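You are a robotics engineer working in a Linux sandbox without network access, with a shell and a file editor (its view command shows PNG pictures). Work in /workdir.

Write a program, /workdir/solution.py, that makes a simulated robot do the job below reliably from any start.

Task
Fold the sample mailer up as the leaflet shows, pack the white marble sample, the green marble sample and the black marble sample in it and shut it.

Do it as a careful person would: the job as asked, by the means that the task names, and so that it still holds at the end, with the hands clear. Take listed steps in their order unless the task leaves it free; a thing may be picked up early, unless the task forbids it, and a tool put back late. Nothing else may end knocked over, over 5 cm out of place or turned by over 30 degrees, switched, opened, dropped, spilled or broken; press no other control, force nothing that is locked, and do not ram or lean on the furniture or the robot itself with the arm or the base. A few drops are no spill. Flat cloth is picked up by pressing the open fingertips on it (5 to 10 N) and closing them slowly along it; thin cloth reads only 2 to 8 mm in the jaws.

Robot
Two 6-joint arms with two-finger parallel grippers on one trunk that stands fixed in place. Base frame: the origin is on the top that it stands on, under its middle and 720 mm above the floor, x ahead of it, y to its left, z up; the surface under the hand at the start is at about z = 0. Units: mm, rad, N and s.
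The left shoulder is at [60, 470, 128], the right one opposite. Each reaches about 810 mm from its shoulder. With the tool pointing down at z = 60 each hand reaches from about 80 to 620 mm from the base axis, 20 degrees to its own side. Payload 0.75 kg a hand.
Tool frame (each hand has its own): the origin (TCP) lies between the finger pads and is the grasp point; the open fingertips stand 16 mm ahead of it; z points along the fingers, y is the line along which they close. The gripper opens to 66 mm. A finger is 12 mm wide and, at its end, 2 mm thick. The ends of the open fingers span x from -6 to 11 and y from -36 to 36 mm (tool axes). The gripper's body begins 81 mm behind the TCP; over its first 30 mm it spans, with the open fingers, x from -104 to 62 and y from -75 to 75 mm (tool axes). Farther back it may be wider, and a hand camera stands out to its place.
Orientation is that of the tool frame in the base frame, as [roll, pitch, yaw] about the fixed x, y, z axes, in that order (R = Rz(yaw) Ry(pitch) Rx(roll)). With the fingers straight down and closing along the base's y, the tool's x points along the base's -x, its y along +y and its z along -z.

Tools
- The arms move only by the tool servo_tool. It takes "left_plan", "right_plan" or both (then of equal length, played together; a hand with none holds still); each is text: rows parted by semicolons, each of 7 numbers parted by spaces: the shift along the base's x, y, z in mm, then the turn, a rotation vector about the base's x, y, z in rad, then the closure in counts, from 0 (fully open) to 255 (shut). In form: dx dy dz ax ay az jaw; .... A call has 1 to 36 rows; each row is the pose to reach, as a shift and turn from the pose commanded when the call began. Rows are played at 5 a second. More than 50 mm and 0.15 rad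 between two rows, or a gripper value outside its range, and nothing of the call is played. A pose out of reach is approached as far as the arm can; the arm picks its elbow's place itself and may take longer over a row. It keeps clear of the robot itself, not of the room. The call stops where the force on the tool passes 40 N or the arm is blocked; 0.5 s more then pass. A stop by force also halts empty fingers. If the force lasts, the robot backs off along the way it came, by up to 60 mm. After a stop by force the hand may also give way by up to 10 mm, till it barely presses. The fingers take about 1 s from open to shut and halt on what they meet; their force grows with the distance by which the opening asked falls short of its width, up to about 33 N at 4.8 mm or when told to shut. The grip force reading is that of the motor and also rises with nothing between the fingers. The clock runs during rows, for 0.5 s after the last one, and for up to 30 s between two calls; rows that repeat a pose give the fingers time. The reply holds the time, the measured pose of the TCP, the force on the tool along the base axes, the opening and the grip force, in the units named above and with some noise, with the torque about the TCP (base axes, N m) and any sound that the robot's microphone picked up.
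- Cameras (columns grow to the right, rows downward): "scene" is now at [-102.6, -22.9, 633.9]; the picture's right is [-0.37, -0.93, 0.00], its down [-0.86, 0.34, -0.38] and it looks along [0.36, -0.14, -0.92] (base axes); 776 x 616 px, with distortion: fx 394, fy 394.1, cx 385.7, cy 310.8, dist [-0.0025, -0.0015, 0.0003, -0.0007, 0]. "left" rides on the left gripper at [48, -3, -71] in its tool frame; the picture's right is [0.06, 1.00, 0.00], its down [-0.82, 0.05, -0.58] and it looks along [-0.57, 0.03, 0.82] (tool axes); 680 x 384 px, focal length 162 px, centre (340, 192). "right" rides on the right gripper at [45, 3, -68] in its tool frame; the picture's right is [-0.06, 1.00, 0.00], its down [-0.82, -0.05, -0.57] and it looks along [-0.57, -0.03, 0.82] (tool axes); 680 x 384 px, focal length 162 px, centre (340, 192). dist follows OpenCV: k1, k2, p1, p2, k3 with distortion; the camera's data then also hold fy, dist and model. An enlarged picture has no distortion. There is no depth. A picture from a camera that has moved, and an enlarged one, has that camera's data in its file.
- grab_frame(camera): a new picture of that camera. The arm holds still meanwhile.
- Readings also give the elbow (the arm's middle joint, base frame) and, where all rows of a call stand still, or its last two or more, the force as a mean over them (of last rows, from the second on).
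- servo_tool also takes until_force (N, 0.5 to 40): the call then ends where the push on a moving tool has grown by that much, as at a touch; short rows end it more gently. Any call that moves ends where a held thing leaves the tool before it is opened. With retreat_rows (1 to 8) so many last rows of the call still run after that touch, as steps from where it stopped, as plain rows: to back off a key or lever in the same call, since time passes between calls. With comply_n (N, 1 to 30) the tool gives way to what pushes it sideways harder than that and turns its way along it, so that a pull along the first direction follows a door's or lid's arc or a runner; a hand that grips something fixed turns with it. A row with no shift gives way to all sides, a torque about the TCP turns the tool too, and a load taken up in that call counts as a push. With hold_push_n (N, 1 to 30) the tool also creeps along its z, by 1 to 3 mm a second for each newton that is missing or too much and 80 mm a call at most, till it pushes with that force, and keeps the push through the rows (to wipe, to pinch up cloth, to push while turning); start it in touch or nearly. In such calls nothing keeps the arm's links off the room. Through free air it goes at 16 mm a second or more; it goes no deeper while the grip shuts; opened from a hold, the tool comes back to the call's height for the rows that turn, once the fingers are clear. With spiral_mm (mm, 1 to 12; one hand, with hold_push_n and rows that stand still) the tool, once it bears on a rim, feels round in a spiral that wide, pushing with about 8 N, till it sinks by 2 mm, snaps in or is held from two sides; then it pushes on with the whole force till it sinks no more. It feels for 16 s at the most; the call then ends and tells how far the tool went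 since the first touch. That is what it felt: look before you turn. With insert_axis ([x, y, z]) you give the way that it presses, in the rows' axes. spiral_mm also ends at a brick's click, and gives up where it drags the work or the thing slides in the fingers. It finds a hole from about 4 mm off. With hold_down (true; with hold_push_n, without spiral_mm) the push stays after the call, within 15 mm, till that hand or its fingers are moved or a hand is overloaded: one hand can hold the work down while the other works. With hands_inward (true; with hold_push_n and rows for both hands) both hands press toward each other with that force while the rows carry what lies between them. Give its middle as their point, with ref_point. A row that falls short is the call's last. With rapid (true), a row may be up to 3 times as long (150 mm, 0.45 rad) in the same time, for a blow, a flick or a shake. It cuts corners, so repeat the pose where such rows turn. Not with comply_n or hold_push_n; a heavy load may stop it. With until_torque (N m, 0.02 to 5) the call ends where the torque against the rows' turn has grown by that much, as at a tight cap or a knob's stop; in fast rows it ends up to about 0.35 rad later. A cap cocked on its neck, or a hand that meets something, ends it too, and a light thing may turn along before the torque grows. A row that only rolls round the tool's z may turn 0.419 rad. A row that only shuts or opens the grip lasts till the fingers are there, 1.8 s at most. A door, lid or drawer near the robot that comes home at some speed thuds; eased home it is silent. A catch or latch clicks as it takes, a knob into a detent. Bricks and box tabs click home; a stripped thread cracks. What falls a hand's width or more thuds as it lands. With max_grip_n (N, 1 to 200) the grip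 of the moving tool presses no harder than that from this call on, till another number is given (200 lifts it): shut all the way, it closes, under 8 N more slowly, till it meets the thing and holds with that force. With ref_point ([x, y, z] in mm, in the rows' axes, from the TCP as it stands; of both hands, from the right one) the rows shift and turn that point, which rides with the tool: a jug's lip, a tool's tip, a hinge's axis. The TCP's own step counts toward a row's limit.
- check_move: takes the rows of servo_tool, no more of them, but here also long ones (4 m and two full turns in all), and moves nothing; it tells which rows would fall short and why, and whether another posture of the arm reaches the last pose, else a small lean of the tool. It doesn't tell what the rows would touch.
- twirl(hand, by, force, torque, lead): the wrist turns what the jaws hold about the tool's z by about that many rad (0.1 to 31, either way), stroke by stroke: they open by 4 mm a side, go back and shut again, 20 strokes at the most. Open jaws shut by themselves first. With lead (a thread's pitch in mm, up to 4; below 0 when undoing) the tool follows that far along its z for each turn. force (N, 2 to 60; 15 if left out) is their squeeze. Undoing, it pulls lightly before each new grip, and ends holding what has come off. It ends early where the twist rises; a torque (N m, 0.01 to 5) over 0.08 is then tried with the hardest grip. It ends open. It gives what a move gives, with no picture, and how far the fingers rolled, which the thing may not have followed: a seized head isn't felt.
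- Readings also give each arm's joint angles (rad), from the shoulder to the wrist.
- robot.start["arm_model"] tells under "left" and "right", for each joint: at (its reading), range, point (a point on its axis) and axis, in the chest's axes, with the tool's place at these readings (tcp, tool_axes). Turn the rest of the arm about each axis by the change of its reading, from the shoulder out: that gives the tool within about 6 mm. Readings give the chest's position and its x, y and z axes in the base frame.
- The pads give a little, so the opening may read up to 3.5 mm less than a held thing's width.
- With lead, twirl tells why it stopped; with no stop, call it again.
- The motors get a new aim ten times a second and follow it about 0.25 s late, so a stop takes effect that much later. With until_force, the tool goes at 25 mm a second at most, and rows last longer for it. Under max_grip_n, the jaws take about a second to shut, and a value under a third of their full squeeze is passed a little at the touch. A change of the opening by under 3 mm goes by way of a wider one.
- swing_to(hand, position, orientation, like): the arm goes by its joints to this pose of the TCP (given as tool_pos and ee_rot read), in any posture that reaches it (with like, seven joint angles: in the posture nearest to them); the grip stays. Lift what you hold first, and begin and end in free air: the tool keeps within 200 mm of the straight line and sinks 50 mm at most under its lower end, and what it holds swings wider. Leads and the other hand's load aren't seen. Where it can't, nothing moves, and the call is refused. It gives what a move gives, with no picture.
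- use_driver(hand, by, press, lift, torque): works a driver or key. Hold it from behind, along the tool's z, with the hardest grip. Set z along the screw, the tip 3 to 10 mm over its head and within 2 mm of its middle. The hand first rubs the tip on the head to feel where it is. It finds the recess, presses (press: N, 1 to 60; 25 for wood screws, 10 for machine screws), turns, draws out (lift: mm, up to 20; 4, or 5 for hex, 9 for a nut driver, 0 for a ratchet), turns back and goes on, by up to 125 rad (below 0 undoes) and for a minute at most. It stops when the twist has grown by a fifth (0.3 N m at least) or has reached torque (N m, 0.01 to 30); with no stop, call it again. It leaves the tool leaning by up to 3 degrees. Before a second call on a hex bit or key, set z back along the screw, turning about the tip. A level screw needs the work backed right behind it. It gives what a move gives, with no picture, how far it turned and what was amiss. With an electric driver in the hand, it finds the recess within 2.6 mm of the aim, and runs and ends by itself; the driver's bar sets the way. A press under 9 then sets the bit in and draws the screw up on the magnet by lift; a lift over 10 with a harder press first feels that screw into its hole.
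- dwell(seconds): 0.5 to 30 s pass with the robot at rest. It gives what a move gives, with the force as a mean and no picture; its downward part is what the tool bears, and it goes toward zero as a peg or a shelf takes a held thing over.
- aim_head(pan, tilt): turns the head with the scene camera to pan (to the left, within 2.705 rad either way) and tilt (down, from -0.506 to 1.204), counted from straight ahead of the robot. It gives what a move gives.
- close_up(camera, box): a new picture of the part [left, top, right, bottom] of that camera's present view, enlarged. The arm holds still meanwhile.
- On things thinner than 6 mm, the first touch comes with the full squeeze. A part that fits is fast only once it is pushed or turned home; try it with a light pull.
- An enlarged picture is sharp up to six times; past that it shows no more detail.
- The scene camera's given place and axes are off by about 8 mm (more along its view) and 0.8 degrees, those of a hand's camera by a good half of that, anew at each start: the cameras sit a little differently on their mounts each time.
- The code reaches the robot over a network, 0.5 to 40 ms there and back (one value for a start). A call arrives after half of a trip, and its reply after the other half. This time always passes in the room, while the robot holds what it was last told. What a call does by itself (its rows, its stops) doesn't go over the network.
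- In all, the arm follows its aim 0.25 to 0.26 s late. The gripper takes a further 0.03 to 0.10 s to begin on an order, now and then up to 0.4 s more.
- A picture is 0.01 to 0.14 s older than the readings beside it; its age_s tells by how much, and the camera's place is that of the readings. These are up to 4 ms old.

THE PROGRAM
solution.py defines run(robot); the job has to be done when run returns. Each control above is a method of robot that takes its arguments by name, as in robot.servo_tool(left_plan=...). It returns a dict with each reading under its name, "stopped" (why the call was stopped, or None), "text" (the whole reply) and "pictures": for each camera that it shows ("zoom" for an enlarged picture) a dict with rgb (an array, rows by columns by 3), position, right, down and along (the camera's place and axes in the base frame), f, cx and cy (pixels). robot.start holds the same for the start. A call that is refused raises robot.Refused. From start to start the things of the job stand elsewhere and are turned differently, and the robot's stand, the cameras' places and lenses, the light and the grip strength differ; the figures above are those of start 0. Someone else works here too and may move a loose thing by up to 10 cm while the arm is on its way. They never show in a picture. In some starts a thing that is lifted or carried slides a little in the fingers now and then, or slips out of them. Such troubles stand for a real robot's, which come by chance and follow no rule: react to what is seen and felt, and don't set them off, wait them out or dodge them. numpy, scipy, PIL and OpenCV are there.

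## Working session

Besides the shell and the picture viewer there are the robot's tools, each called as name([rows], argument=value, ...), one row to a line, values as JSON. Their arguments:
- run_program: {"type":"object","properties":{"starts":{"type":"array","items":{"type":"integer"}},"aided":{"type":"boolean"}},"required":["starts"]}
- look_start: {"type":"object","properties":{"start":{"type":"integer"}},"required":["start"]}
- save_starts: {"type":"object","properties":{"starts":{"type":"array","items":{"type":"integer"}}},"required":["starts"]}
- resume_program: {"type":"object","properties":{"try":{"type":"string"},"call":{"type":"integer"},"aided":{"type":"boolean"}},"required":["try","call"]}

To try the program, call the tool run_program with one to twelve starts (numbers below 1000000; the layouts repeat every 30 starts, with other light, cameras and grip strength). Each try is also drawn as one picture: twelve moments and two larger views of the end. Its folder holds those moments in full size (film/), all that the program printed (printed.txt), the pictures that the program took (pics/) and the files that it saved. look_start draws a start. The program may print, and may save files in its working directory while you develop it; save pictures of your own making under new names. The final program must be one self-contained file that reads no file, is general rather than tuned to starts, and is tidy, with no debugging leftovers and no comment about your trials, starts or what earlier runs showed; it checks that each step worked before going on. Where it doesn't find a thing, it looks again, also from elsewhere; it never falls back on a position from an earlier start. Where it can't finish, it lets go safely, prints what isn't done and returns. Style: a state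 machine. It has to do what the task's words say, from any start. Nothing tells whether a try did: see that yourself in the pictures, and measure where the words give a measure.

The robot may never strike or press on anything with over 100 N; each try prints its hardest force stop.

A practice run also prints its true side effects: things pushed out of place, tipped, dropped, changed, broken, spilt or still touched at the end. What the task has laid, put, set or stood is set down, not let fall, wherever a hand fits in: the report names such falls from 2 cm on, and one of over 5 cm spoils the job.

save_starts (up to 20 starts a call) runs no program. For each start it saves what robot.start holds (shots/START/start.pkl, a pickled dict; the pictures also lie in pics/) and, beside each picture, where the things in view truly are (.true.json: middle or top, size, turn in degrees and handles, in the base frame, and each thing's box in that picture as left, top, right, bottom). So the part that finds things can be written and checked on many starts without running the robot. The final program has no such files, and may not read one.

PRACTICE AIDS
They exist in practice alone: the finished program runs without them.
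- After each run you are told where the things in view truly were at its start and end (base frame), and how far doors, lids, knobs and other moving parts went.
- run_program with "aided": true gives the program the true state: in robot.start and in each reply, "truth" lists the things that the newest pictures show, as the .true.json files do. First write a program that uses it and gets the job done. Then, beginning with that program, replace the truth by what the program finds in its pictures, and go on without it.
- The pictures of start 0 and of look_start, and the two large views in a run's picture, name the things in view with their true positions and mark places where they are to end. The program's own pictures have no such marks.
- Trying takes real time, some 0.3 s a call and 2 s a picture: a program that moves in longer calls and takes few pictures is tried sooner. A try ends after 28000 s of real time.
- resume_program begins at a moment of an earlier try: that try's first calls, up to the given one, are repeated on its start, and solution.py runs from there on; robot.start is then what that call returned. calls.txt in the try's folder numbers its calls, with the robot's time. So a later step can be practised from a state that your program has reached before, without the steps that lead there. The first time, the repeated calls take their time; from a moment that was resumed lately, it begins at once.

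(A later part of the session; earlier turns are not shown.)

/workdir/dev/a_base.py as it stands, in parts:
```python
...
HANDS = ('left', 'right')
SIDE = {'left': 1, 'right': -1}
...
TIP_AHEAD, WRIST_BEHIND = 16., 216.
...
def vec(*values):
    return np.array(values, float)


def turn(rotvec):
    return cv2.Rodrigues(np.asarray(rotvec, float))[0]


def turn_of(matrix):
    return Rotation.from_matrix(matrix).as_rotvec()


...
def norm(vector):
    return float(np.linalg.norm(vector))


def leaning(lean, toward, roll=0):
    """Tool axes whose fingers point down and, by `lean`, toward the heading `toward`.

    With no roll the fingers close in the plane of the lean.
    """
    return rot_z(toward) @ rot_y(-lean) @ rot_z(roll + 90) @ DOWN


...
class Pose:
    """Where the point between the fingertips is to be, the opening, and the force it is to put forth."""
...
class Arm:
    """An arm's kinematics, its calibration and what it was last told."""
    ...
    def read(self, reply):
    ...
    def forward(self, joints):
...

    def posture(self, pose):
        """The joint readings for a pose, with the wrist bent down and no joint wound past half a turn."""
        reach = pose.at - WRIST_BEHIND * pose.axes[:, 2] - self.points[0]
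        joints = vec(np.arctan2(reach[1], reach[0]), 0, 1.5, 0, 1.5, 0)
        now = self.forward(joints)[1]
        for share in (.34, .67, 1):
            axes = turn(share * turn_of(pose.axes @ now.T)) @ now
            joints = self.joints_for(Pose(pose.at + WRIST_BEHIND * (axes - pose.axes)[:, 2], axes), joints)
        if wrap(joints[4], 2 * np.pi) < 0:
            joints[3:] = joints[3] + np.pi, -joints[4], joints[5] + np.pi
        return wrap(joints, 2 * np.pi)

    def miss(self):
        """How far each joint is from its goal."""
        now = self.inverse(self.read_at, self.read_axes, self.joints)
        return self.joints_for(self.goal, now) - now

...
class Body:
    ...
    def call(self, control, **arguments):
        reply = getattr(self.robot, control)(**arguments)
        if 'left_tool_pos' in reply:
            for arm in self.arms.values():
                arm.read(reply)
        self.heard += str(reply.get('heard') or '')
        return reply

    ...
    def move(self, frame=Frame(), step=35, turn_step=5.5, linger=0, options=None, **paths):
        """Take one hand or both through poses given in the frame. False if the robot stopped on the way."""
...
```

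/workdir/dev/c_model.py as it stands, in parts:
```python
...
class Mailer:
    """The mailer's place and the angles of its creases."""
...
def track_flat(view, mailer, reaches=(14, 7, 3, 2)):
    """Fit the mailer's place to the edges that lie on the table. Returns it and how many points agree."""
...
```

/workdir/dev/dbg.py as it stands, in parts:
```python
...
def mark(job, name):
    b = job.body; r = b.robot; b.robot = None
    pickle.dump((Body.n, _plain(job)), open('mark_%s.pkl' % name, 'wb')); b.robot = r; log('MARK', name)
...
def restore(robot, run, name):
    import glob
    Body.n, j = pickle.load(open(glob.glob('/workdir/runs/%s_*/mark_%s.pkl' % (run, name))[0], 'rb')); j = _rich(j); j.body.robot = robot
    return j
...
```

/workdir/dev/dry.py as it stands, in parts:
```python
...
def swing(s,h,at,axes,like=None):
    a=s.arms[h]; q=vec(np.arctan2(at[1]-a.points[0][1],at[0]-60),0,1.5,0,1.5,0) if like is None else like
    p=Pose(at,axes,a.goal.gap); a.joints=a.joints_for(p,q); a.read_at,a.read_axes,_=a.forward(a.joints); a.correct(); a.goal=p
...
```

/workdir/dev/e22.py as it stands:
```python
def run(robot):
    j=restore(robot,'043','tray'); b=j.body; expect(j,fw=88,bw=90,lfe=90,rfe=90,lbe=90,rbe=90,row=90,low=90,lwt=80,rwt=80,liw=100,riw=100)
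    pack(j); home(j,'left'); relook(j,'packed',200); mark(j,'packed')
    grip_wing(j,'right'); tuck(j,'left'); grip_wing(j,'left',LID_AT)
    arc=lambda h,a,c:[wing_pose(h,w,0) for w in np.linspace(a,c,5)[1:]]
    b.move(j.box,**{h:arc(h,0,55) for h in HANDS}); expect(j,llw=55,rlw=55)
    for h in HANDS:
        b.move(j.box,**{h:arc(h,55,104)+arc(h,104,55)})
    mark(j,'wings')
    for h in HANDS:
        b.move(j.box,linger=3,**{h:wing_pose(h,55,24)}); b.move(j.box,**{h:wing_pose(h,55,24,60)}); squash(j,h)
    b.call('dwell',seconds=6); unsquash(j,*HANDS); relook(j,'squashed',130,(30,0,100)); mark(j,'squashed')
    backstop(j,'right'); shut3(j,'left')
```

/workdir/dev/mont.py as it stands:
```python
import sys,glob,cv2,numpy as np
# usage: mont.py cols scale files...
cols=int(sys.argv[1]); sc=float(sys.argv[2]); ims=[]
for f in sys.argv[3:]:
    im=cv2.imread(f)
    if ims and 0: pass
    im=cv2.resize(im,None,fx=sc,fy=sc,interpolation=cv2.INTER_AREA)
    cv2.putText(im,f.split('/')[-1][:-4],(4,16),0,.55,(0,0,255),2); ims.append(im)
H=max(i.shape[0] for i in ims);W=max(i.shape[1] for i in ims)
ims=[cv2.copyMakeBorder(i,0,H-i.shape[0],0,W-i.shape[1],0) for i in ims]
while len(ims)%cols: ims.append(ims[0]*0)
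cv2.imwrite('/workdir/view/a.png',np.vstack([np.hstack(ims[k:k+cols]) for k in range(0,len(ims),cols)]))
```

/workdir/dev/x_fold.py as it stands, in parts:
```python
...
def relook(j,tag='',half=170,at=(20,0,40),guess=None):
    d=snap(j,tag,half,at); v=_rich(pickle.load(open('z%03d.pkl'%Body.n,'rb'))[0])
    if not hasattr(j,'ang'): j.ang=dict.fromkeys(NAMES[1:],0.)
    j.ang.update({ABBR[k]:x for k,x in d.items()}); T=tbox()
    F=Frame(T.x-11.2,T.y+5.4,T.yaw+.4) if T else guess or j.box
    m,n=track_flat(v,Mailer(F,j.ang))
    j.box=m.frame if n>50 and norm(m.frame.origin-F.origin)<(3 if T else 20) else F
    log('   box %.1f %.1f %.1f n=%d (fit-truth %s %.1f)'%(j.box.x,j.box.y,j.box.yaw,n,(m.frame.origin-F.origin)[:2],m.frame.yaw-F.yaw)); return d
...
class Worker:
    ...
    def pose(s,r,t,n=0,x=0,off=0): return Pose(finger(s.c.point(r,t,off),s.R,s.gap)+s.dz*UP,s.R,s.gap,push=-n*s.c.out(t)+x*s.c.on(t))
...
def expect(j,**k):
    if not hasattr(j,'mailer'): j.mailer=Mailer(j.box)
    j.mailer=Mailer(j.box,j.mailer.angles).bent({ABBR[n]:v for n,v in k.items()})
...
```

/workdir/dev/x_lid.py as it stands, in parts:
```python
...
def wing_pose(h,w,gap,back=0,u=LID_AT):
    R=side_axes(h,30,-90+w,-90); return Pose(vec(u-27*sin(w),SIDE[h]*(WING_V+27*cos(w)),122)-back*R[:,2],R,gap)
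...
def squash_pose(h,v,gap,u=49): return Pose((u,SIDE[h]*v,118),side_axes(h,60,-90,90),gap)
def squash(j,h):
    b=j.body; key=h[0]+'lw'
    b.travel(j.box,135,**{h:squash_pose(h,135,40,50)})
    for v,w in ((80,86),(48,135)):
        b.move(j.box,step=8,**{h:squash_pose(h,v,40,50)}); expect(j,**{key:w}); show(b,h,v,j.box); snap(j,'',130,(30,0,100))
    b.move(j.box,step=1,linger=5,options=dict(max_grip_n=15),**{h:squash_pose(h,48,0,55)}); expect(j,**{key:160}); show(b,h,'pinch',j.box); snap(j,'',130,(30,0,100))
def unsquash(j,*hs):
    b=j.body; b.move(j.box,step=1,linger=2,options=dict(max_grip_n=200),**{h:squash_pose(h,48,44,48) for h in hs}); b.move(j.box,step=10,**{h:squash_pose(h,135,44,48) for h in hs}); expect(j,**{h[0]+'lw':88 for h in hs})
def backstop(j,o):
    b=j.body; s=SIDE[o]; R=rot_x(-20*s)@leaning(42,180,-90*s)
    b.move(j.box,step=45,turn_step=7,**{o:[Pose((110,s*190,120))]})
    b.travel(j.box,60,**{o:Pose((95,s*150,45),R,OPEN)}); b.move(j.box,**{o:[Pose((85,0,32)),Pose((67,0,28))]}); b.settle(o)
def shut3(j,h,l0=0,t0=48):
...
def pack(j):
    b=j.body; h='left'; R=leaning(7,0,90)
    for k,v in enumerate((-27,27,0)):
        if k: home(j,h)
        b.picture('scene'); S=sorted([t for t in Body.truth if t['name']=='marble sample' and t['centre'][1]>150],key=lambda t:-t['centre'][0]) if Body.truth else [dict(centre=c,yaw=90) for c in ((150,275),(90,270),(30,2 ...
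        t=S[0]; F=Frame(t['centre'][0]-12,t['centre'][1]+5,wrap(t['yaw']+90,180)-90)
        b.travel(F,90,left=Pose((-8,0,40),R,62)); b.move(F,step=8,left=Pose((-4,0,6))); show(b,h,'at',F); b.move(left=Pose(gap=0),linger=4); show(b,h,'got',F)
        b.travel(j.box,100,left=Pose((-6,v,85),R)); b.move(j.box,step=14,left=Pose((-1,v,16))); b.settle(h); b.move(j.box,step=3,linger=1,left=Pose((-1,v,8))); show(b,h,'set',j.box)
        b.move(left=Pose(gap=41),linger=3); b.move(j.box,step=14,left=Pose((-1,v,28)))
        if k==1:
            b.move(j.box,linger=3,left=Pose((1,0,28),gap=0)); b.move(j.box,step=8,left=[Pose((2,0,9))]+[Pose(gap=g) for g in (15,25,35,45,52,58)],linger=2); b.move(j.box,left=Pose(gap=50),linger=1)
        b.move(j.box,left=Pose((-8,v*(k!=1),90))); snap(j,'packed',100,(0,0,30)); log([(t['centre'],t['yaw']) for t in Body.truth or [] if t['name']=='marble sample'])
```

```bash
cd /workdir; sed -i "s/t=S\[0\]; F=Frame(t\['centre'\]\[0\]-12,t\['centre'\]\[1\]+5,wrap(t\['yaw'\]+90,180)-90)/t=S[0]; F=Frame(t['centre'][0]-12,t['centre'][1]+5,wrap(t['yaw']-60,180)+60)/" dev/x_lid.py; dev/mk.sh a_base.py b_vision.py c_model.py dbg.py x_prep.py x_fold.py x_lid.py e22.py; python3 dev/dry.py -v | head -32 | cut -c1-120
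```

```text
   l [-98. 271.  40.] q456 [-0.1  1.  -0.3] 
   l [-98. 275.   6.] q456 [-0.1  0.9 -0.3] 
   l [-98. 275.   6.] q456 [-0.1  0.9 -0.3] 
   l [ -6. -27.  85.] q456 [-0.1  1.4 -1.9] body:tuck 10
   l [ -1. -27.  16.] q456 [-0.1  1.2 -1.8] body:lid 5 body:tuck 10
   l [ -1. -27.   8.] q456 [-0.1  1.2 -1.8] body:lid 5
   l [ -1. -27.   8.] q456 [-0.1  1.2 -1.8] body:lid 5 fing:right inner 4 fing:right top 4
   l [ -1. -27.  28.] q456 [-0.1  1.2 -1.8] body:lid 5 fing:right inner 8 fing:right top 9
   l [ -8. -27.  90.] q456 [-0.1  1.4 -1.8] body:lid 9
   l [ -5. 356. 192.] q456 [-0.   1.5  0.3] body:tuck 8
   l [ -5. 399. 200.] q456 [-0.   1.5  0.4] 
   l [-103.  314.  129.] q456 [-0.1  1.3  4.2] j6 lim -1.19
   l [-158.  267.   40.] q456 [-0.   1.   6.2] j6 lim -3.12
   l [-158.  271.    6.] q456 [-0.   0.9  6.2] j6 lim -3.12
   l [-158.  271.    6.] q456 [-0.   0.9  6.2] j6 lim -3.12
   l [-100.  178.  100.] q456 [-0.1  1.2  3.1] j6 lim -3.12
   l [-36.  75. 100.] q456 [-0.1  1.2 -0.3] j6 lim 0.09
   l [-6. 27. 85.] q456 [-0.1  1.3 -1.9] body:tuck 10
   l [-1. 27. 16.] q456 [-0.1  1.1 -1.9] body:lid 5 body:tuck 10
   l [-1. 27.  8.] q456 [-0.1  1.1 -1.8] body:lid 5
   l [-1. 27.  8.] q456 [-0.1  1.1 -1.8] body:lid 5 fing:left outer 10 fing:left top 5 fing:left inner 3
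   l [-1. 27. 28.] q456 [-0.1  1.1 -1.9] body:lid 5 fing:left top 9 fing:left inner 8
   l [ 1. -0. 28.] q456 [-0.1  1.2 -1.9] body:lid 3
   l [2. 0. 9.] q456 [-0.1  1.1 -1.8] body:lid 2
   l [2. 0. 9.] q456 [-0.1  1.1 -1.8] body:lid 2
   l [-8. -0. 90.] q456 [-0.1  1.3 -1.9] body:lid 5 body:tuck 10
   l [ -5. 359. 192.] q456 [-0.   1.5  0.3] body:tuck 8
   l [ -5. 399. 200.] q456 [-0.   1.5  0.4] 
   l [-218.  267.   40.] q456 [0.  1.  0.1] 
   l [-218.  271.    6.] q456 [0.  0.9 0.1] 
   l [-218.  271.    6.] q456 [0.  0.9 0.1] 
   l [-6. -0. 85.] q456 [-0.1  1.3 -1.9] body:tuck 10
```

```bash
cd /workdir; python3 - <<'EOF'
import re
s=open('dev/a_base.py').read()
a=s.index("    def posture(self, pose):"); b=s.index("    def miss(self):")
s=s[:a]+'''    def posture(self, pose):
        """The joint readings for a pose, with the wrist bent down and no joint wound past half a turn."""
        wrist = pose.at - WRIST_BEHIND * pose.axes[:, 2] - self.shift
        reach = wrist - self.points[0]
        joints = vec(np.arctan2(reach[1], reach[0]), 0, 1.5, 0, 0, 0)
        for _ in range(15):
            at, axes, jacobian = self.forward(joints)
            lever = (TIP_AHEAD - WRIST_BEHIND) * axes[:, 2]
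            slopes = jacobian[:3, :3] + np.cross(jacobian[3:, :3].T, lever).T
            joints[:3] += np.clip(np.linalg.lstsq(slopes, wrist - at - lever, rcond=1e-2)[0], -.25, .25)
        basis = np.c_[jacobian[3:, 3:5], np.cross(*jacobian[3:, 3:5].T)]
        joints[3:] = Rotation.from_matrix(basis.T @ pose.axes @ axes.T @ basis).as_euler('XYX')
        return joints - self.joint_error

'''+s[b:]
open('dev/a_base.py','w').write(s)
EOF
python3 - <<'EOF'
import pickle
exec(open('/workdir/dev/a_base.py').read())
st=pickle.load(open('/workdir/shots/0/start.pkl','rb'))
for h in HANDS:
    a=Arm(h,st); rng=np.random.default_rng(0); worst=0
    print(a.range)
    for k in range(300):
        p=Pose((rng.uniform(30,400),SIDE[h]*rng.uniform(-50,270),rng.uniform(0,200)),leaning(rng.uniform(0,50),rng.uniform(-180,180),rng.uniform(-180,180)))
        q=a.posture(p); at,ax,_=a.forward(q); e=norm(at+16*ax[:,2]-p.at)+200*norm(turn_of(ax@p.axes.T))
        if e>5: print(h,p.at.round(),q.round(2),round(e))
        worst=max(worst,e)
    print(worst)
EOF
dev/mk.sh a_base.py b_vision.py c_model.py dbg.py x_prep.py x_fold.py x_lid.py e22.py; dev/D | grep -v "body:lid\|body:tuck"
```

```text
[[-3.05433  3.05433]
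 [-1.81514  1.22173]
 [ 0.03491  3.10669]
 [-3.05433  3.05433]
 [-1.8326   2.19911]
 [-3.05433  3.05433]]
left [347. -39. 146.] [ 1.05  0.89  0.27  0.03  2.13 -1.11] 77
left [258.  73. 199.] [ 1.33  0.88  0.47 -0.67  2.32 -1.57] 39
left [ 61. 216. 157.] [-0.27 -1.25  2.55 -0.19  2.24  1.03] 348
left [104. 251.  73.] [-0.28 -1.35  2.82 -0.07  1.86 -1.27] 307
left [385.  68. 111.] [ 0.9   1.08  0.04 -0.04  2.54  2.4 ] 80
left [379.  -9. 173.] [ 0.99  0.95  0.19 -0.01  1.96  1.36] 16
left [348.  29.  28.] [ 1.13  1.31  0.25 -0.37  1.92  1.91] 91
left [224. -22. 196.] [1.07 0.94 0.19 0.55 2.17 1.53] 7
left [353. 101. 183.] [0.82 0.8  0.37 0.35 2.6  2.9 ] 92
left [187. 138.  25.] [ 1.44  0.64  1.51 -0.39  1.77 -0.01] 21
left [377.  74.  33.] [ 0.84  1.34 -0.    0.23  2.55  2.2 ] 60
left [ 55. 197. 164.] [-2.83 -1.29  2.55 -0.41  2.19  1.85] 261
left [164. 135. 106.] [ 1.42  0.16  1.76 -0.25  1.4  -1.34] 22
left [ 83. -46.  87.] [-4.6   0.75  1.08 -0.41  1.83  2.92] 90
left [295. 105. 200.] [ 1.01  1.18  0.1  -0.06  2.54  3.11] 94
left [351.  51. 102.] [ 1.09  1.26  0.07 -0.37  2.14  1.71] 73
left [ 75. -26. 107.] [-1.62 -1.8   0.98 -3.07  2.48  2.08] 11
left [ 61.  53. 186.] [-0.17 -1.12  2.49 -0.31  2.34 -2.59] 528
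left [ 73. 164.   1.] [-3.2  -1.75  3.06 -0.05  1.71 -2.65] 369
left [307.   2. 138.] [1.02 0.8  0.39 0.18 2.23 0.59] 83
left [328.  94. 175.] [ 1.02  0.95  0.26 -0.24  2.48  2.29] 27
left [389. -27. 156.] [ 0.84  1.1   0.12  0.43  1.86 -0.62] 37
left [382. -40.  13.] [ 1.02  1.23  0.15 -0.02  1.72  1.87] 15
left [ 85. -22. 147.] [ 1.34  1.04  0.47  0.48  2.03 -0.78] 119
left [87. 22. 91.] [-4.61  0.75  1.01 -0.39  2.02  2.7 ] 28
left [384. 179. 182.] [ 0.87  0.87  0.35 -0.59  2.64  1.55] 60
left [346.  -8. 103.] [ 1.06  1.21  0.37 -0.09  1.9  -2.06] 133
left [ 98. 200.  54.] [-3.28 -1.75  2.95  0.44  1.87 -2.35] 440
left [ 97. 100. 198.] [-0.28 -1.24  2.4   0.01  2.26 -0.3 ] 440
left [180. 228.  88.] [-3.12 -1.75  2.97  0.62  2.19 -1.07] 416
left [ 90.  44. 136.] [-1.53 -1.83  1.05  1.63  2.91 -1.73] 101
left [ 59. -16. 171.] [-2.94 -1.25  2.56  0.17  2.41 -1.06] 578
left [262. -25. 154.] [ 1.21  0.84  0.44 -0.08  1.92 -3.  ] 5
left [283.  68. 182.] [1.03 0.83 0.33 0.18 2.7  2.5 ] 93
left [48. 35. 13.] [-3.22 -1.75  3.01  0.02  1.62 -3.06] 512
left [ 57. 243.  30.] [ 0.   -1.75  2.95 -0.04  1.75 -0.96] 308
left [ 80. -14. 104.] [-4.55  0.55  1.21 -0.48  1.5  -2.08] 13
left [352.  62. 186.] [ 1.02  0.97  0.26 -0.39  2.68 -2.74] 90
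left [348.  96.  25.] [ 0.97  1.29  0.17 -0.16  2.29  2.18] 41
left [252.  -3.  73.] [ 1.46  0.44  1.62 -0.88  1.    2.29] 7
left [365. -46. 121.] [1.03 0.84 0.34 0.02 2.04 1.56] 97
left [368.  -1.  52.] [ 1.09  1.59  0.2  -0.27  1.85  1.39] 246
left [ 58. -42.  43.] [-1.58 -1.97  1.09 -3.08  2.56  2.85] 83
left [156. -46. 186.] [1.35 1.09 0.25 0.1  1.92 1.71] 150
left [299.  33.  98.] [ 1.24  1.07  0.43 -0.44  2.01 -0.25] 80
left [151. 137.  21.] [-1.57 -2.37  1.56  1.59  2.7   2.51] 12
left [ 35.  -6. 162.] [-4.57  0.41  1.22 -0.24  1.68  0.94] 52
left [127.  -5. 194.] [ 1.28  1.25  0.28  0.43  2.26 -1.06] 173
left [349. -46.  39.] [ 1.33  1.07  0.77 -0.83  1.44  1.31] 83
left [32. 81. 87.] [-4.57  0.49  1.36 -0.13  1.7   2.26] 13
left [148. -33. 199.] [-0.23 -1.25  2.48 -0.38  2.03  1.17] 660
left [194. -32.  64.] [-1.59 -2.03  1.28  1.62  2.52 -0.1 ] 175
left [321. -28.  64.] [ 1.04  1.27  0.31  0.13  1.81 -0.23] 126
left [394. -35. 168.] [ 1.03  1.34  0.08 -0.13  1.67 -0.7 ] 197
left [366. -47. 196.] [1.01 0.97 0.07 0.09 2.   2.38] 40
left [181.  34.  15.] [-1.53 -2.44  1.89  1.39  2.42  1.02] 189
left [211. -14.   7.] [ 1.24  0.91  0.83  0.06  1.66 -1.55] 13
left [ 71. -39. 106.] [-1.53 -1.79  0.97  2.85  2.65  2.5 ] 95
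left [194.  -5.  81.] [-0.07 -1.5   2.86 -0.06  1.28 -0.8 ] 495
left [121.  23. 126.] [-0.17 -1.16  2.63  0.11  1.93  2.49] 497
left [ 61. 144. 134.] [-0.17 -1.18  2.63 -0.15  2.18  2.02] 417
left [227.  -5. 152.] [ 1.32  1.25  0.4  -0.25  2.13 -0.97] 180
659.8629194632184
[[-3.05433  3.05433]
 [-1.81514  1.22173]
 [ 0.03491  3.10669]
 [-3.05433  3.05433]
 [-1.8326   2.19911]
 [-3.05433  3.05433]]
right [347.  39. 146.] [ 1.    1.01  0.16  0.16  1.92 -3.05] 13
right [250. -58.  78.] [ 1.21  1.2   0.2  -0.26  2.52  0.43] 14
right [154.   2.  90.] [ 1.39  1.25  0.25 -0.05  2.33 -1.98] 70
right [379.   9. 173.] [ 1.    0.96  0.17 -0.06  2.02  0.6 ] 28
right [224.  22. 196.] [1.08 0.99 0.14 0.54 2.21 1.18] 18
right [307.  22.  85.] [ 1.13  1.25  0.25 -0.05  1.98 -1.34] 103
right [65. 48. 65.] [ 1.59  1.25  0.25 -0.1   2.5  -0.64] 81
right [389.  27. 156.] [0.96 1.25 0.25 0.07 2.05 2.58] 184
right [161.  46. 186.] [ 1.4   1.05  0.14 -0.07  2.15  2.02] 58
right [366. -79. 164.] [ 1.02  1.25  0.25 -0.39  2.34 -2.35] 133
right [326. -28.  12.] [ 1.01  1.25  0.33  0.05  2.08 -1.8 ] 41
right [337. -77. 173.] [ 1.02  1.04  0.19 -0.26  2.54 -2.51] 38
right [365.  46. 121.] [1.01 1.18 0.01 0.09 1.93 0.52] 41
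right [256.  24. 127.] [ 1.32  1.25  0.25 -0.42  2.27  0.79] 113
right [320.  48. 123.] [1.04 1.25 0.25 0.22 2.12 1.43] 144
right [239.  41.  48.] [ 1.07  1.25  0.25  0.58  2.32 -1.65] 69
right [118.  49.   7.] [ 1.48  1.25  0.27 -0.08  2.48 -1.93] 89
right [365. -83. 154.] [0.8  1.25 0.25 0.37 2.45 0.76] 115
right [389. -35. 132.] [ 0.92  1.25  0.25  0.    2.31 -0.76] 137
right [394.  35. 168.] [ 1.03  0.99  0.15 -0.12  1.91  2.69] 33
right [366.  47. 196.] [ 1.06  1.25  0.25 -0.05  1.76 -0.29] 224
right [345. -88.  68.] [ 0.84  1.25  0.27  0.3   2.36 -0.95] 42
224.19040807725472
   l [-142.  314.  129.] q456 [-0.1  1.2  4.3] j6 lim -1.26
   l [-218.  267.   40.] q456 [0.  1.  6.4] j6 lim -3.45
   l [-218.  271.    6.] q456 [0.  0.9 6.4] j6 lim -3.35
   l [-218.  271.    6.] q456 [0.  0.9 6.4] j6 lim -3.35
   l [-138.  168.  100.] q456 [-0.   1.2  3.2] j6 lim -3.36
   l [-48.  53. 100.] q456 [-0.1  1.3 -0.3] j6 lim -0.01
   l [ 37.  92. 122.] q456 [-0.4  0.7  0.8] hand 22  
   r [ 37. -92. 122.] q456 [-0.3  0.8  0.7] hand 22  
   r [67.  0. 28.] q456 [0.8 1.7 0.6] j2 lim 0.18 
   r [90. -9. 38.] q456 [0.8 1.8 0.6] j2 lim 0.20  
   r [  39. -422.  230.] q456 [0.1 1.7 0.2] j2 lim 0.16 j5 lim 0.10 MISS 4
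```

```bash
cd /workdir; sed -i 's/joints = vec(np.arctan2(reach\[1\], reach\[0\]), 0, 1.5, 0, 0, 0)/joints = vec(np.arctan2(reach[1], reach[0]) * self.shafts[0, 2], 0, 1.5, 0, 0, 0)/' dev/a_base.py; python3 - <<'EOF'
import pickle
exec(open('/workdir/dev/a_base.py').read())
st=pickle.load(open('/workdir/shots/0/start.pkl','rb'))
for h in HANDS:
    a=Arm(h,st); rng=np.random.default_rng(0); n=0
    for k in range(300):
        p=Pose((rng.uniform(30,400),SIDE[h]*rng.uniform(-50,270),rng.uniform(0,200)),leaning(rng.uniform(0,50),rng.uniform(-180,180),rng.uniform(-180,180)))
        q=a.posture(p); at,ax,_=a.forward(q); e=norm(at+16*ax[:,2]-p.at)+200*norm(turn_of(ax@p.axes.T))
        d=norm(p.at-216*p.axes[:,2]-a.points[1])
        if e>5 and d<590: print(h,p.at.round(),q.round(2),round(e),round(d))
        n+=e>5
    print(n)
EOF
sed -i "s/q=vec(np.arctan2(at\[1\]-a.points\[0\]\[1\],at\[0\]-60),0,1.5,0,1.5,0) if like is None else like/q=a.posture(Pose(at,axes))/" dev/dry.py
dev/mk.sh a_base.py b_vision.py c_model.py dbg.py x_prep.py x_fold.py x_lid.py e22.py; dev/D | grep -v "body:lid\|body:tuck"
```

```text
29
22
   l [ 37.  92. 122.] q456 [-0.4  0.7  0.8] hand 22  
   r [ 37. -92. 122.] q456 [-0.3  0.8  0.7] hand 22  
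   r [67.  0. 28.] q456 [0.8 1.7 0.6] j2 lim 0.18 
   r [90. -9. 38.] q456 [0.8 1.8 0.6] j2 lim 0.20  
   r [  39. -422.  230.] q456 [0.1 1.7 0.2] j2 lim 0.16 j5 lim 0.10 MISS 4
```

resume_program(try="043_start29", call=571, aided=true)

```text
start 29: the program crashed; ended at 1190 s after 122 calls; force stops 0; side effects: none; picture: runs/047_start29/film.png
truly, at the start (base frame, mm): sample mailer middle [56.0, -273.0, 2.0], turned -98.0 degrees; marble sample middle [264.0, -22.0, 8.0], turned -92.0 degrees; sample mailer inside top [60.0, -274.0, 3.0], turned -98.0 degrees; marble sample middle [400.0, -10.0, 8.0], turned -176.0 degrees; marble sample middle [221.0, 112.0, 8.0], turned -149.0 degrees; tumbler barrel middle [415.0, 425.0, 50.0], turned -90.0 degrees; thumb nut middle [395.0, 315.0, 8.0], turned 90.0 degrees; barrel lid middle [295.0, 315.0, 13.0], turned -90.0 degrees; tumbler frame middle [365.0, 663.0, 48.0], turned -90.0 degrees; leaflet middle [628.0, 640.0, 133.0], turned -90.0 degrees; sample mailer tuck flap middle [303.0, -308.0, 2.0], turned to -0.0 degrees (shut 90.0, open 0.0); leaflet middle [510.0, -277.0, 133.0], turned -85.0 degrees; sample mailer right lid wing middle [211.0, -394.0, 2.0], turned to 0.0 degrees (shut 90.0, open 0.0); sample mailer lid middle [223.0, -297.0, 2.0], turned to -0.0 degrees (shut 90.0, open 0.0); sample mailer right back ear middle [124.0, -394.0, 2.0], turned to 0.0 degrees (shut 90.0, open 0.0); sample mailer back wall middle [140.0, -285.0, 2.0], turned to -0.0 degrees (shut 90.0, open 0.0)
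truly, at the end (base frame, mm): sample mailer middle [244.0, -5.0, 2.0], turned -89.0 degrees; marble sample middle [248.0, 45.0, 11.0], turned 178.0 degrees; sample mailer inside top [248.0, -5.0, 3.0], turned -89.0 degrees; marble sample middle [248.0, -59.0, 11.0], turned 3.0 degrees; marble sample middle [249.0, -5.0, 11.0], turned 0.0 degrees; sample mailer left lid wing middle [289.0, 68.0, 117.0], turned to 103.6 degrees (shut 90.0, open 0.0); sample mailer right lid wing middle [291.0, -76.0, 117.0], turned to 102.4 degrees (shut 90.0, open 0.0); sample mailer left wall top middle [243.0, 81.0, 60.0], turned to 80.8 degrees (shut 90.0, open 0.0); sample mailer right wall top middle [245.0, -90.0, 60.0], turned to 79.7 degrees (shut 90.0, open 0.0); sample mailer left back ear middle [276.0, 81.0, 31.0], turned to 89.5 degrees (shut 90.0, open 0.0); sample mailer right back ear middle [279.0, -89.0, 31.0], turned to 89.5 degrees (shut 90.0, open 0.0); sample mailer left outer wall middle [242.0, 84.0, 31.0], turned to 89.6 degrees (shut 90.0, open 0.0); sample mailer left inner wall middle [243.0, 77.0, 32.0], turned to 98.4 degrees (shut 90.0, open 0.0); sample mailer right outer wall middle [245.0, -93.0, 31.0], turned to 89.6 degrees (shut 90.0, open 0.0); sample mailer right inner wall middle [245.0, -86.0, 32.0], turned to 99.5 degrees (shut 90.0, open 0.0); sample mailer left front ear middle [210.0, 80.0, 30.0], turned to 89.5 degrees (shut 90.0, open 0.0)
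truly, parts that move: sample mailer tuck flap turns from 90 (shut) to 0 (open) degrees: -0 at the start, -0 to 103.6 on the way, 47 at the end; sample mailer right lid wing turns from 90 (shut) to 0 (open) degrees: 0 at the start, -0.2 to 172 on the way, 102.4 at the end; sample mailer lid turns from 90 (shut) to 0 (open) degrees: -0 at the start, -1.8 to 5.6 on the way, -1.8 at the end; sample mailer right back ear turns from 90 (shut) to 0 (open) degrees: 0 at the start, 0 to 89.5 on the way, 89.5 at the end; sample mailer back wall turns from 90 (shut) to 0 (open) degrees: -0 at the start, -0 to 85.7 on the way, 85.7 at the end; sample mailer left lid wing turns from 90 (shut) to 0 (open) degrees: 0.2 at the start, -0.8 to 172 on the way, 103.6 at the end; sample mailer left wall top turns from 90 (shut) to 0 (open) degrees: 80.8 at the start, 80.8 to 80.8 on the way, 80.8 at the end; sample mailer left outer wall turns from 90 (shut) to 0 (open) degrees: 89.6 at the start, 89.6 to 89.6 on the way, 89.6 at the end
Traceback (most recent call last):
  File "solution.py", line 1186, in run
    b.call('dwell',seconds=6); unsquash(j,*HANDS); relook(j,'squashed',130,(30,0,100)); mark(j,'squashed')
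                                                   ~~~~~~^^^^^^^^^^^^^^^^^^^^^^^^^^^^^
  File "solution.py", line 852, in relook
    m,n=track_flat(v,Mailer(F,j.ang))
        ~~~~~~~~~~^^^^^^^^^^^^^^^^^^^
  File "solution.py", line 694, in track_flat
    profile = sum(sample(image, line + k * along[:, None]) for k in (-1, 0, 1)) / 3
              ~~~^^^^^^^^^^^^^^^^^^^^^^^^^^^^^^^^^^^^^^^^^^^^^^^^^^^^^^^^^^^^^^
  File "solution.py", line 694, in <genexpr>
    profile = sum(sample(image, line + k * along[:, None]) for k in (-1, 0, 1)) / 3
                  ~~~~~~^^^^^^^^^^^^^^^^^^^^^^^^^^^^^^^^^^
  File "solution.py", line 480, in sample
    values = cv2.remap(image, grid[..., 0], grid[..., 1], cv2.INTER_LINEAR, borderMode=cv2.BORDER_REPLICATE)
cv2.error: OpenCV(4.12.0) /io/opencv/modules/imgproc/src/imgwarp.cpp:1703: error: (-215:Assertion failed) !_map1.empty() in function 'remap'
```

```bash
cd /workdir; dev/L 80 170
```

```text
/workdir/runs/047_start29
#575 at l aim [-4. -0. 6.] err [-1. 0. 0.2] F [-0.5 0.4 1.1] gap 62.6
#576 got l aim [-4. -0. 6.] err [-0.7 1. -0.4] F [-1.7 -0.1 0.6] gap 34.3
#585 set l aim [ -1. -27. 8.] err [-3.2 0.2 0.6] F [-0.8 0.8 3.9] gap 34.3
#589 packed @249,-4,0.0 bw=85 fw=89 lwt=81 rbe=90 rfe=90 riw=99 row=90 rwt=80 tf=2
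#589 [([93, 268, 8.0], -91.0), ([252, -32, 11.0], 0.0), ([33, 275, 8.0], 90.0)]
#598 at l aim [-4. -0. 6.] err [-0.8 0.7 -0.4] F [-0.5 1. 1.2] gap 62.5
#599 got l aim [-4. -0. 6.] err [ 0.4 0.6 -0.8] F [1.6 1.2 0.1] gap 34.1
#608 set l aim [-1. 27. 8.] err [-1.8 0.9 0.8] F [-1.2 1.9 4.2] gap 34.1
#615 packed @249,-4,0.0 bw=85 fw=89 liw=98 low=90 lwt=81 rfe=90 riw=99 row=90 rwt=80 tf=2
#615 [([254, 45, 11.0], 177.0), ([253, -59, 11.0], 3.0), ([33, 275, 8.0], 90.0)]
#625 at l aim [-4. -0. 6.] err [-1.1 2.1 -0.1] F [-1. -0.8 1.5] gap 61.8
#626 got l aim [-4. -0. 6.] err [ 0.1 1.5 -1.2] F [-0.2 1.2 2. ] gap 34.2
#635 set l aim [-1. 0. 8.] err [-0.4 1. 0.7] F [-0.5 1.1 4. ] gap 34.2
#639 packed @249,-4,0.0 bw=85 fw=89 lfe=90 liw=98 low=90 lwt=81 rfe=90 riw=99 row=90 rwt=80
#639 [([254, 45, 11.0], 177.0), ([253, -59, 11.0], 3.0), ([255, -5, 11.0], 0.0)]
#645 packed @249,-4,0.0 lbe=90 low=90 lwt=81
#645 box 237.8 1.4 0.4 n=8 (fit-truth [-0.1 -3.3] 7.2)
#645 MARK packed
#650 wing r aim [ 59. -104. 122.] err [ 2. -0.5 0.8] F [3.7 2.9 0.9] gap 1.8
#654 tuck l aim [ 59. 55. 195.] err [ 0.1 0.1 -0.1] F [-2.2 1.9 -0.2] gap 1.9
#655 30 l aim [ 46. 55. 191.5] err [ 0.1 1.1 -0. ] F [ 2.3 -0.2 0.2] gap 2.0
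#656 30 @246,-4,1.0 bw=86 l=5 lwt=81 rbe=90 rfe=90 riw=99 row=90 rwt=80 tf=28
#657 105 l aim [ 33.9 55. 162.3] err [0.1 1.4 2.1] F [ 0.3 -0.4 3.6] gap 2.0
#658 105 @246,-4,1.0 l=6 lbe=90 liw=98 lwt=81 rbe=90 riw=99 rlw=1 row=90 rwt=80 tf=104
#662 free @245,-4,0.0 bw=86 l=5 lwt=81 rbe=90 rfe=90 riw=99 row=90 rwt=80 tf=52
#665 wing l aim [ 59. 104. 122.] err [-0.8 0.1 -1.3] F [-2.4 2.9 1. ] gap 2.1
#668 MARK wings
#675 80 l aim [ 50. 80. 118.] err [-0.9 2.1 -1.4] F [-2.7 3.5 0.6] gap 40.1
#676 @247,-4,0.0 l=4 lbe=90 liw=98 llw=94 low=90 lwt=81 rbe=90 riw=100 rlw=54 rwt=80 tf=47
#677 48 l aim [ 50. 48. 118.] err [-3.6 0.4 -2.2] F [-2.4 2.4 1. ] gap 40.1
#678 @247,-4,0.0 bw=86 l=4 lbe=90 liw=98 llw=137 low=90 lwt=81 rbe=90 rlw=55 rwt=80 tf=47
#679 pinch l aim [ 55. 48. 118.] err [-1.6 0.2 -1.6] F [-1.7 -0.8 0.2] gap 6.3
#680 @244,-5,1.0 bw=86 l=4 lbe=90 liw=98 llw=172 lwt=81 rbe=90 riw=100 rlw=56 rwt=80 tf=47
#684 80 r aim [ 50. -80. 118.] err [ 0.3 -0.4 -1.3] F [-3.3 -3.8 -0.7] gap 40.7
#685 @244,-6,1.0 bw=86 l=4 lbe=90 llw=172 lwt=81 rbe=90 riw=100 rlw=99 row=90 rwt=80 tf=47
#686 48 r aim [ 50. -48. 118.] err [-1.3 0.1 -0.6] F [-2.4 -3.4 -0.2] gap 40.7
#687 @244,-6,1.0 bw=86 l=4 lbe=90 liw=98 llw=172 lwt=81 rbe=90 riw=100 rlw=142 rwt=80 tf=47
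#688 pinch r aim [ 55. -48. 118.] err [-0.4 0.3 0. ] F [-1.3 -1.8 0.5] gap 7.0
#689 @243,-6,1.0 bw=86 l=4 lbe=90 liw=98 llw=172 low=90 lwt=81 rbe=90 rlw=172 rwt=80 tf=47
#693 squashed @244,-5,1.0 lbe=90 lfe=90 liw=98 llw=104 low=90 lwt=81 rbe=90 riw=100 rlw=102 row=90 rwt=80
```

```bash
cd /workdir; python3 - <<'EOF'
s=open('dev/x_fold.py').read()
s=s.replace("    m,n=track_flat(v,Mailer(F,j.ang))\n","    m,n=track_flat(v,Mailer(F,j.ang)) if j.ang['left outer']<60 or j.ang['right outer']<60 else (Mailer(F),0)\n")
open('dev/x_fold.py','w').write(s)
s=open('dev/x_lid.py').read()
s=s.replace("b.move(j.box,step=1,linger=5,options=dict(max_grip_n=15),**{h:squash_pose(h,48,0,55)}); expect(j,**{key:160})","b.move(j.box,step=1,linger=2,**{h:squash_pose(h,48,17,52)}); expect(j,**{key:155})")
open('dev/x_lid.py','w').write(s)
EOF
cat > dev/e23.py <<'EOF'
def run(robot):
    j=restore(robot,'047','wings'); b=j.body
    for h in HANDS:
        b.move(j.box,linger=3,**{h:wing_pose(h,55,24)}); b.move(j.box,**{h:wing_pose(h,55,24,60)}); squash(j,h)
    b.call('dwell',seconds=6); unsquash(j,*HANDS); relook(j,'squashed',130,(30,0,100)); mark(j,'squashed')
    backstop(j,'right'); shut3(j,'left')
EOF
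dev/mk.sh a_base.py b_vision.py c_model.py dbg.py x_prep.py x_fold.py x_lid.py e23.py; dev/D | grep -v "body:lid\|body:tuck"
```

```text
   r [67.  0. 28.] q456 [0.8 1.7 0.6] j2 lim 0.18 
   r [90. -9. 38.] q456 [0.8 1.8 0.6] j2 lim 0.20  
   r [  39. -422.  230.] q456 [0.1 1.7 0.2] j2 lim 0.16 j5 lim 0.10 MISS 4
```

resume_program(try="047_start29", call=668, aided=true)

```text
start 29: the program ran to its end; ended at 1262 s after 67 calls; force stops 0; side effects: none; picture: runs/048_start29/film.png
truly, at the start (base frame, mm): sample mailer middle [56.0, -273.0, 2.0], turned -98.0 degrees; marble sample middle [264.0, -22.0, 8.0], turned -92.0 degrees; sample mailer inside top [60.0, -274.0, 3.0], turned -98.0 degrees; marble sample middle [400.0, -10.0, 8.0], turned -176.0 degrees; marble sample middle [221.0, 112.0, 8.0], turned -149.0 degrees; tumbler barrel middle [415.0, 425.0, 50.0], turned -90.0 degrees; thumb nut middle [395.0, 315.0, 8.0], turned 90.0 degrees; barrel lid middle [295.0, 315.0, 13.0], turned -90.0 degrees; tumbler frame middle [365.0, 663.0, 48.0], turned -90.0 degrees; leaflet middle [628.0, 640.0, 133.0], turned -90.0 degrees; sample mailer tuck flap middle [303.0, -308.0, 2.0], turned to -0.0 degrees (shut 90.0, open 0.0); leaflet middle [510.0, -277.0, 133.0], turned -85.0 degrees; sample mailer right lid wing middle [211.0, -394.0, 2.0], turned to 0.0 degrees (shut 90.0, open 0.0); sample mailer lid middle [223.0, -297.0, 2.0], turned to -0.0 degrees (shut 90.0, open 0.0); sample mailer right back ear middle [124.0, -394.0, 2.0], turned to 0.0 degrees (shut 90.0, open 0.0); sample mailer back wall middle [140.0, -285.0, 2.0], turned to -0.0 degrees (shut 90.0, open 0.0)
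truly, at the end (base frame, mm): sample mailer middle [245.0, -13.0, 2.0], turned -88.0 degrees; marble sample middle [250.0, 40.0, 11.0], turned 177.0 degrees; sample mailer inside top [249.0, -13.0, 3.0], turned -88.0 degrees; marble sample middle [252.0, -69.0, 11.0], turned 3.0 degrees; marble sample middle [252.0, -12.0, 11.0], turned 0.0 degrees; barrel lid middle [295.0, 315.0, 13.0], turned -90.0 degrees; tumbler barrel middle [415.0, 425.0, 50.0], turned -90.0 degrees; thumb nut middle [395.0, 315.0, 8.0], turned 90.0 degrees; bearing block middle [240.0, 585.0, 14.0], turned -93.0 degrees; bearing block middle [240.0, 645.0, 14.0], turned -80.0 degrees; leaflet middle [571.0, -272.0, 133.0], turned -96.0 degrees; sample mailer left wall top middle [242.0, 72.0, 60.0], turned to 80.8 degrees (shut 90.0, open 0.0); sample mailer left lid wing middle [244.0, 63.0, 75.0], turned to 92.8 degrees (shut 90.0, open 0.0); sample mailer left outer wall middle [242.0, 75.0, 31.0], turned to 89.6 degrees (shut 90.0, open 0.0); bearing block middle [240.0, 705.0, 14.0], turned -98.0 degrees; tumbler frame middle [365.0, 663.0, 48.0], turned -90.0 degrees
truly, parts that move: sample mailer tuck flap turns from 90 (shut) to 0 (open) degrees: -0 at the start, -30.7 to 103.4 on the way, -5.3 at the end; sample mailer right lid wing turns from 90 (shut) to 0 (open) degrees: 0 at the start, -0.3 to 159.7 on the way, 91.1 at the end; sample mailer lid turns from 90 (shut) to 0 (open) degrees: -0 at the start, -3 to 93.8 on the way, 57.2 at the end; sample mailer right back ear turns from 90 (shut) to 0 (open) degrees: 0 at the start, 0 to 89.5 on the way, 89.5 at the end; sample mailer back wall turns from 90 (shut) to 0 (open) degrees: -0 at the start, -0 to 87.2 on the way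, 87.2 at the end; sample mailer left lid wing turns from 90 (shut) to 0 (open) degrees: 0.2 at the start, -0.4 to 159.5 on the way, 92.8 at the end; sample mailer left wall top turns from 90 (shut) to 0 (open) degrees: 80.8 at the start, 80.8 to 80.8 on the way, 80.8 at the end; sample mailer left outer wall turns from 90 (shut) to 0 (open) degrees: 89.6 at the start, 89.5 to 89.6 on the way, 89.6 at the end
```

```bash
cd /workdir; dev/L 80 170 | sed 's/ [lr][bf]e=90//g; s/ [lr]ow=90//g'
```

```text
/workdir/runs/048_start29
#675 80 l aim [ 50. 80. 118.] err [-1.2 1.7 -1.4] F [-3.1 3.5 1.3] gap 40.1
#676 @247,-3,-1.0 l=4 liw=98 llw=95 lwt=81 riw=100 rlw=54 rwt=80 tf=47
#677 48 l aim [ 50. 48. 118.] err [-4.8 -0.4 -2. ] F [-3.1 1.9 0.1] gap 40.1
#678 @248,-3,-1.0 bw=86 l=4 liw=98 llw=133 lwt=81 rlw=54 rwt=80 tf=47
#679 pinch l aim [ 52. 48. 118.] err [-1.9 -0.5 -2. ] F [-1.1 0.5 0. ] gap 17.6
#680 @245,-5,0.0 bw=86 l=4 liw=98 llw=157 lwt=81 rlw=55 rwt=80 tf=47
#685 80 r aim [ 50. -80. 118.] err [ 0.5 -0.5 -0.8] F [-2.6 -4. 0.4] gap 40.5
#686 @245,-5,0.0 l=3 liw=98 llw=157 lwt=81 riw=100 rlw=97 rwt=80 tf=47
#687 48 r aim [ 50. -48. 118.] err [-1. 1.4 -0.2] F [-1.6 -2.2 -0.3] gap 40.5
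#688 @244,-3,2.0 bw=86 l=-1 liw=98 llw=159 lwt=81 riw=100 rlw=136 rwt=80 tf=47
#689 pinch r aim [ 52. -48. 118.] err [1.6 0.3 0.5] F [-1.6 -1.6 0. ] gap 15.5
#690 @244,-3,1.0 bw=86 l=2 liw=98 llw=159 lwt=81 rlw=160 rwt=80 tf=47
#694 squashed @244,-3,1.0 liw=98 llw=95 lwt=81 riw=100 rlw=93 rwt=80
#694 box 232.8 2.4 1.4 n=0 (fit-truth [0. 0.] 0.0)
#694 MARK squashed
#708 (4, 85, 30, 4) l aim [ 38.7 10. 170.9] err [3.6 1.3 2.7] F [ 2.5 -3.7 0.6] gap 35.8
#709 @244,-3,1.0 bw=86 l=4 liw=98 llw=95 riw=100 rlw=93 rwt=80 tf=46
#710 (8, 115, 28) l aim [ 32.9 10. 154. ] err [10.2 1.3 18.7] F [2.6 0.3 8.3] gap 25.9
#711 @244,-3,1.0 bw=86 l=6 liw=98 llw=95 riw=100 rlw=93 rwt=80 tf=32
#712 (24, 115, 28) l aim [ 9.6 10. 139.5] err [10.8 1.3 30.6] F [-1.3 6. 15.9] gap 29.5
#713 @244,-4,1.0 bw=86 l=17 liw=98 llw=95 riw=100 rlw=93 rwt=80 tf=25
#714 (40, 115, 27) l aim [ -8.4 10. 120.9] err [-13.9 -8.2 27.1] F [-7.1 3. 13.8] gap 31.3
#715 @247,-14,2.0 bw=86 l=43 liw=98 llw=95 lwt=81 riw=100 rlw=93 tf=6
#716 (56, 115, 24) l aim [-21.9 10. 101.2] err [-16.6 -8.2 14.4] F [-7.1 -1.9 6.9] gap 31.4
#717 [(248, -14, 8, 2, 6)] bw=83 fw=88 l=72 liw=98 llw=95 lwt=81 rlw=93 tf=-5
#718 (75, 112, 20) l aim [-31.8 10. 74.6] err [-5.9 -5. 4.8] F [-1.5 -1.4 3.2] gap 31.7
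#719 @252,-14,2.0 bw=83 fw=88 l=83 liw=98 llw=94 lwt=81 rbe=89 rlw=93 tf=-25
#721 @248,-14,2.0 bw=86 fw=88 l=80 liw=98 llw=94 lwt=81 rlw=93 tf=-18
#722 down l aim [-61. 10. 63.] err [ 2.1 1.3 -0.4] F [ 0.6 2.6 13.4] gap 66.0
#723 down @247,-13,1.0 bw=87 fw=88 l=94 liw=98 llw=93 lwt=81 tf=-31
#723 MARK down
#727 free @247,-13,1.0 bw=87 l=57 liw=98 llw=93 lwt=81 riw=100 rlw=91 tf=-5
#733 end @245,-13,2.0 llw=93 lwt=81
#735 end @245,-13,2.0 llw=93 lwt=81
```

```bash
cd /workdir; python3 dev/mont.py 3 0.66 runs/048_start29/z{694,709,711,713,715,727}.png
```

```text
(no output)
```

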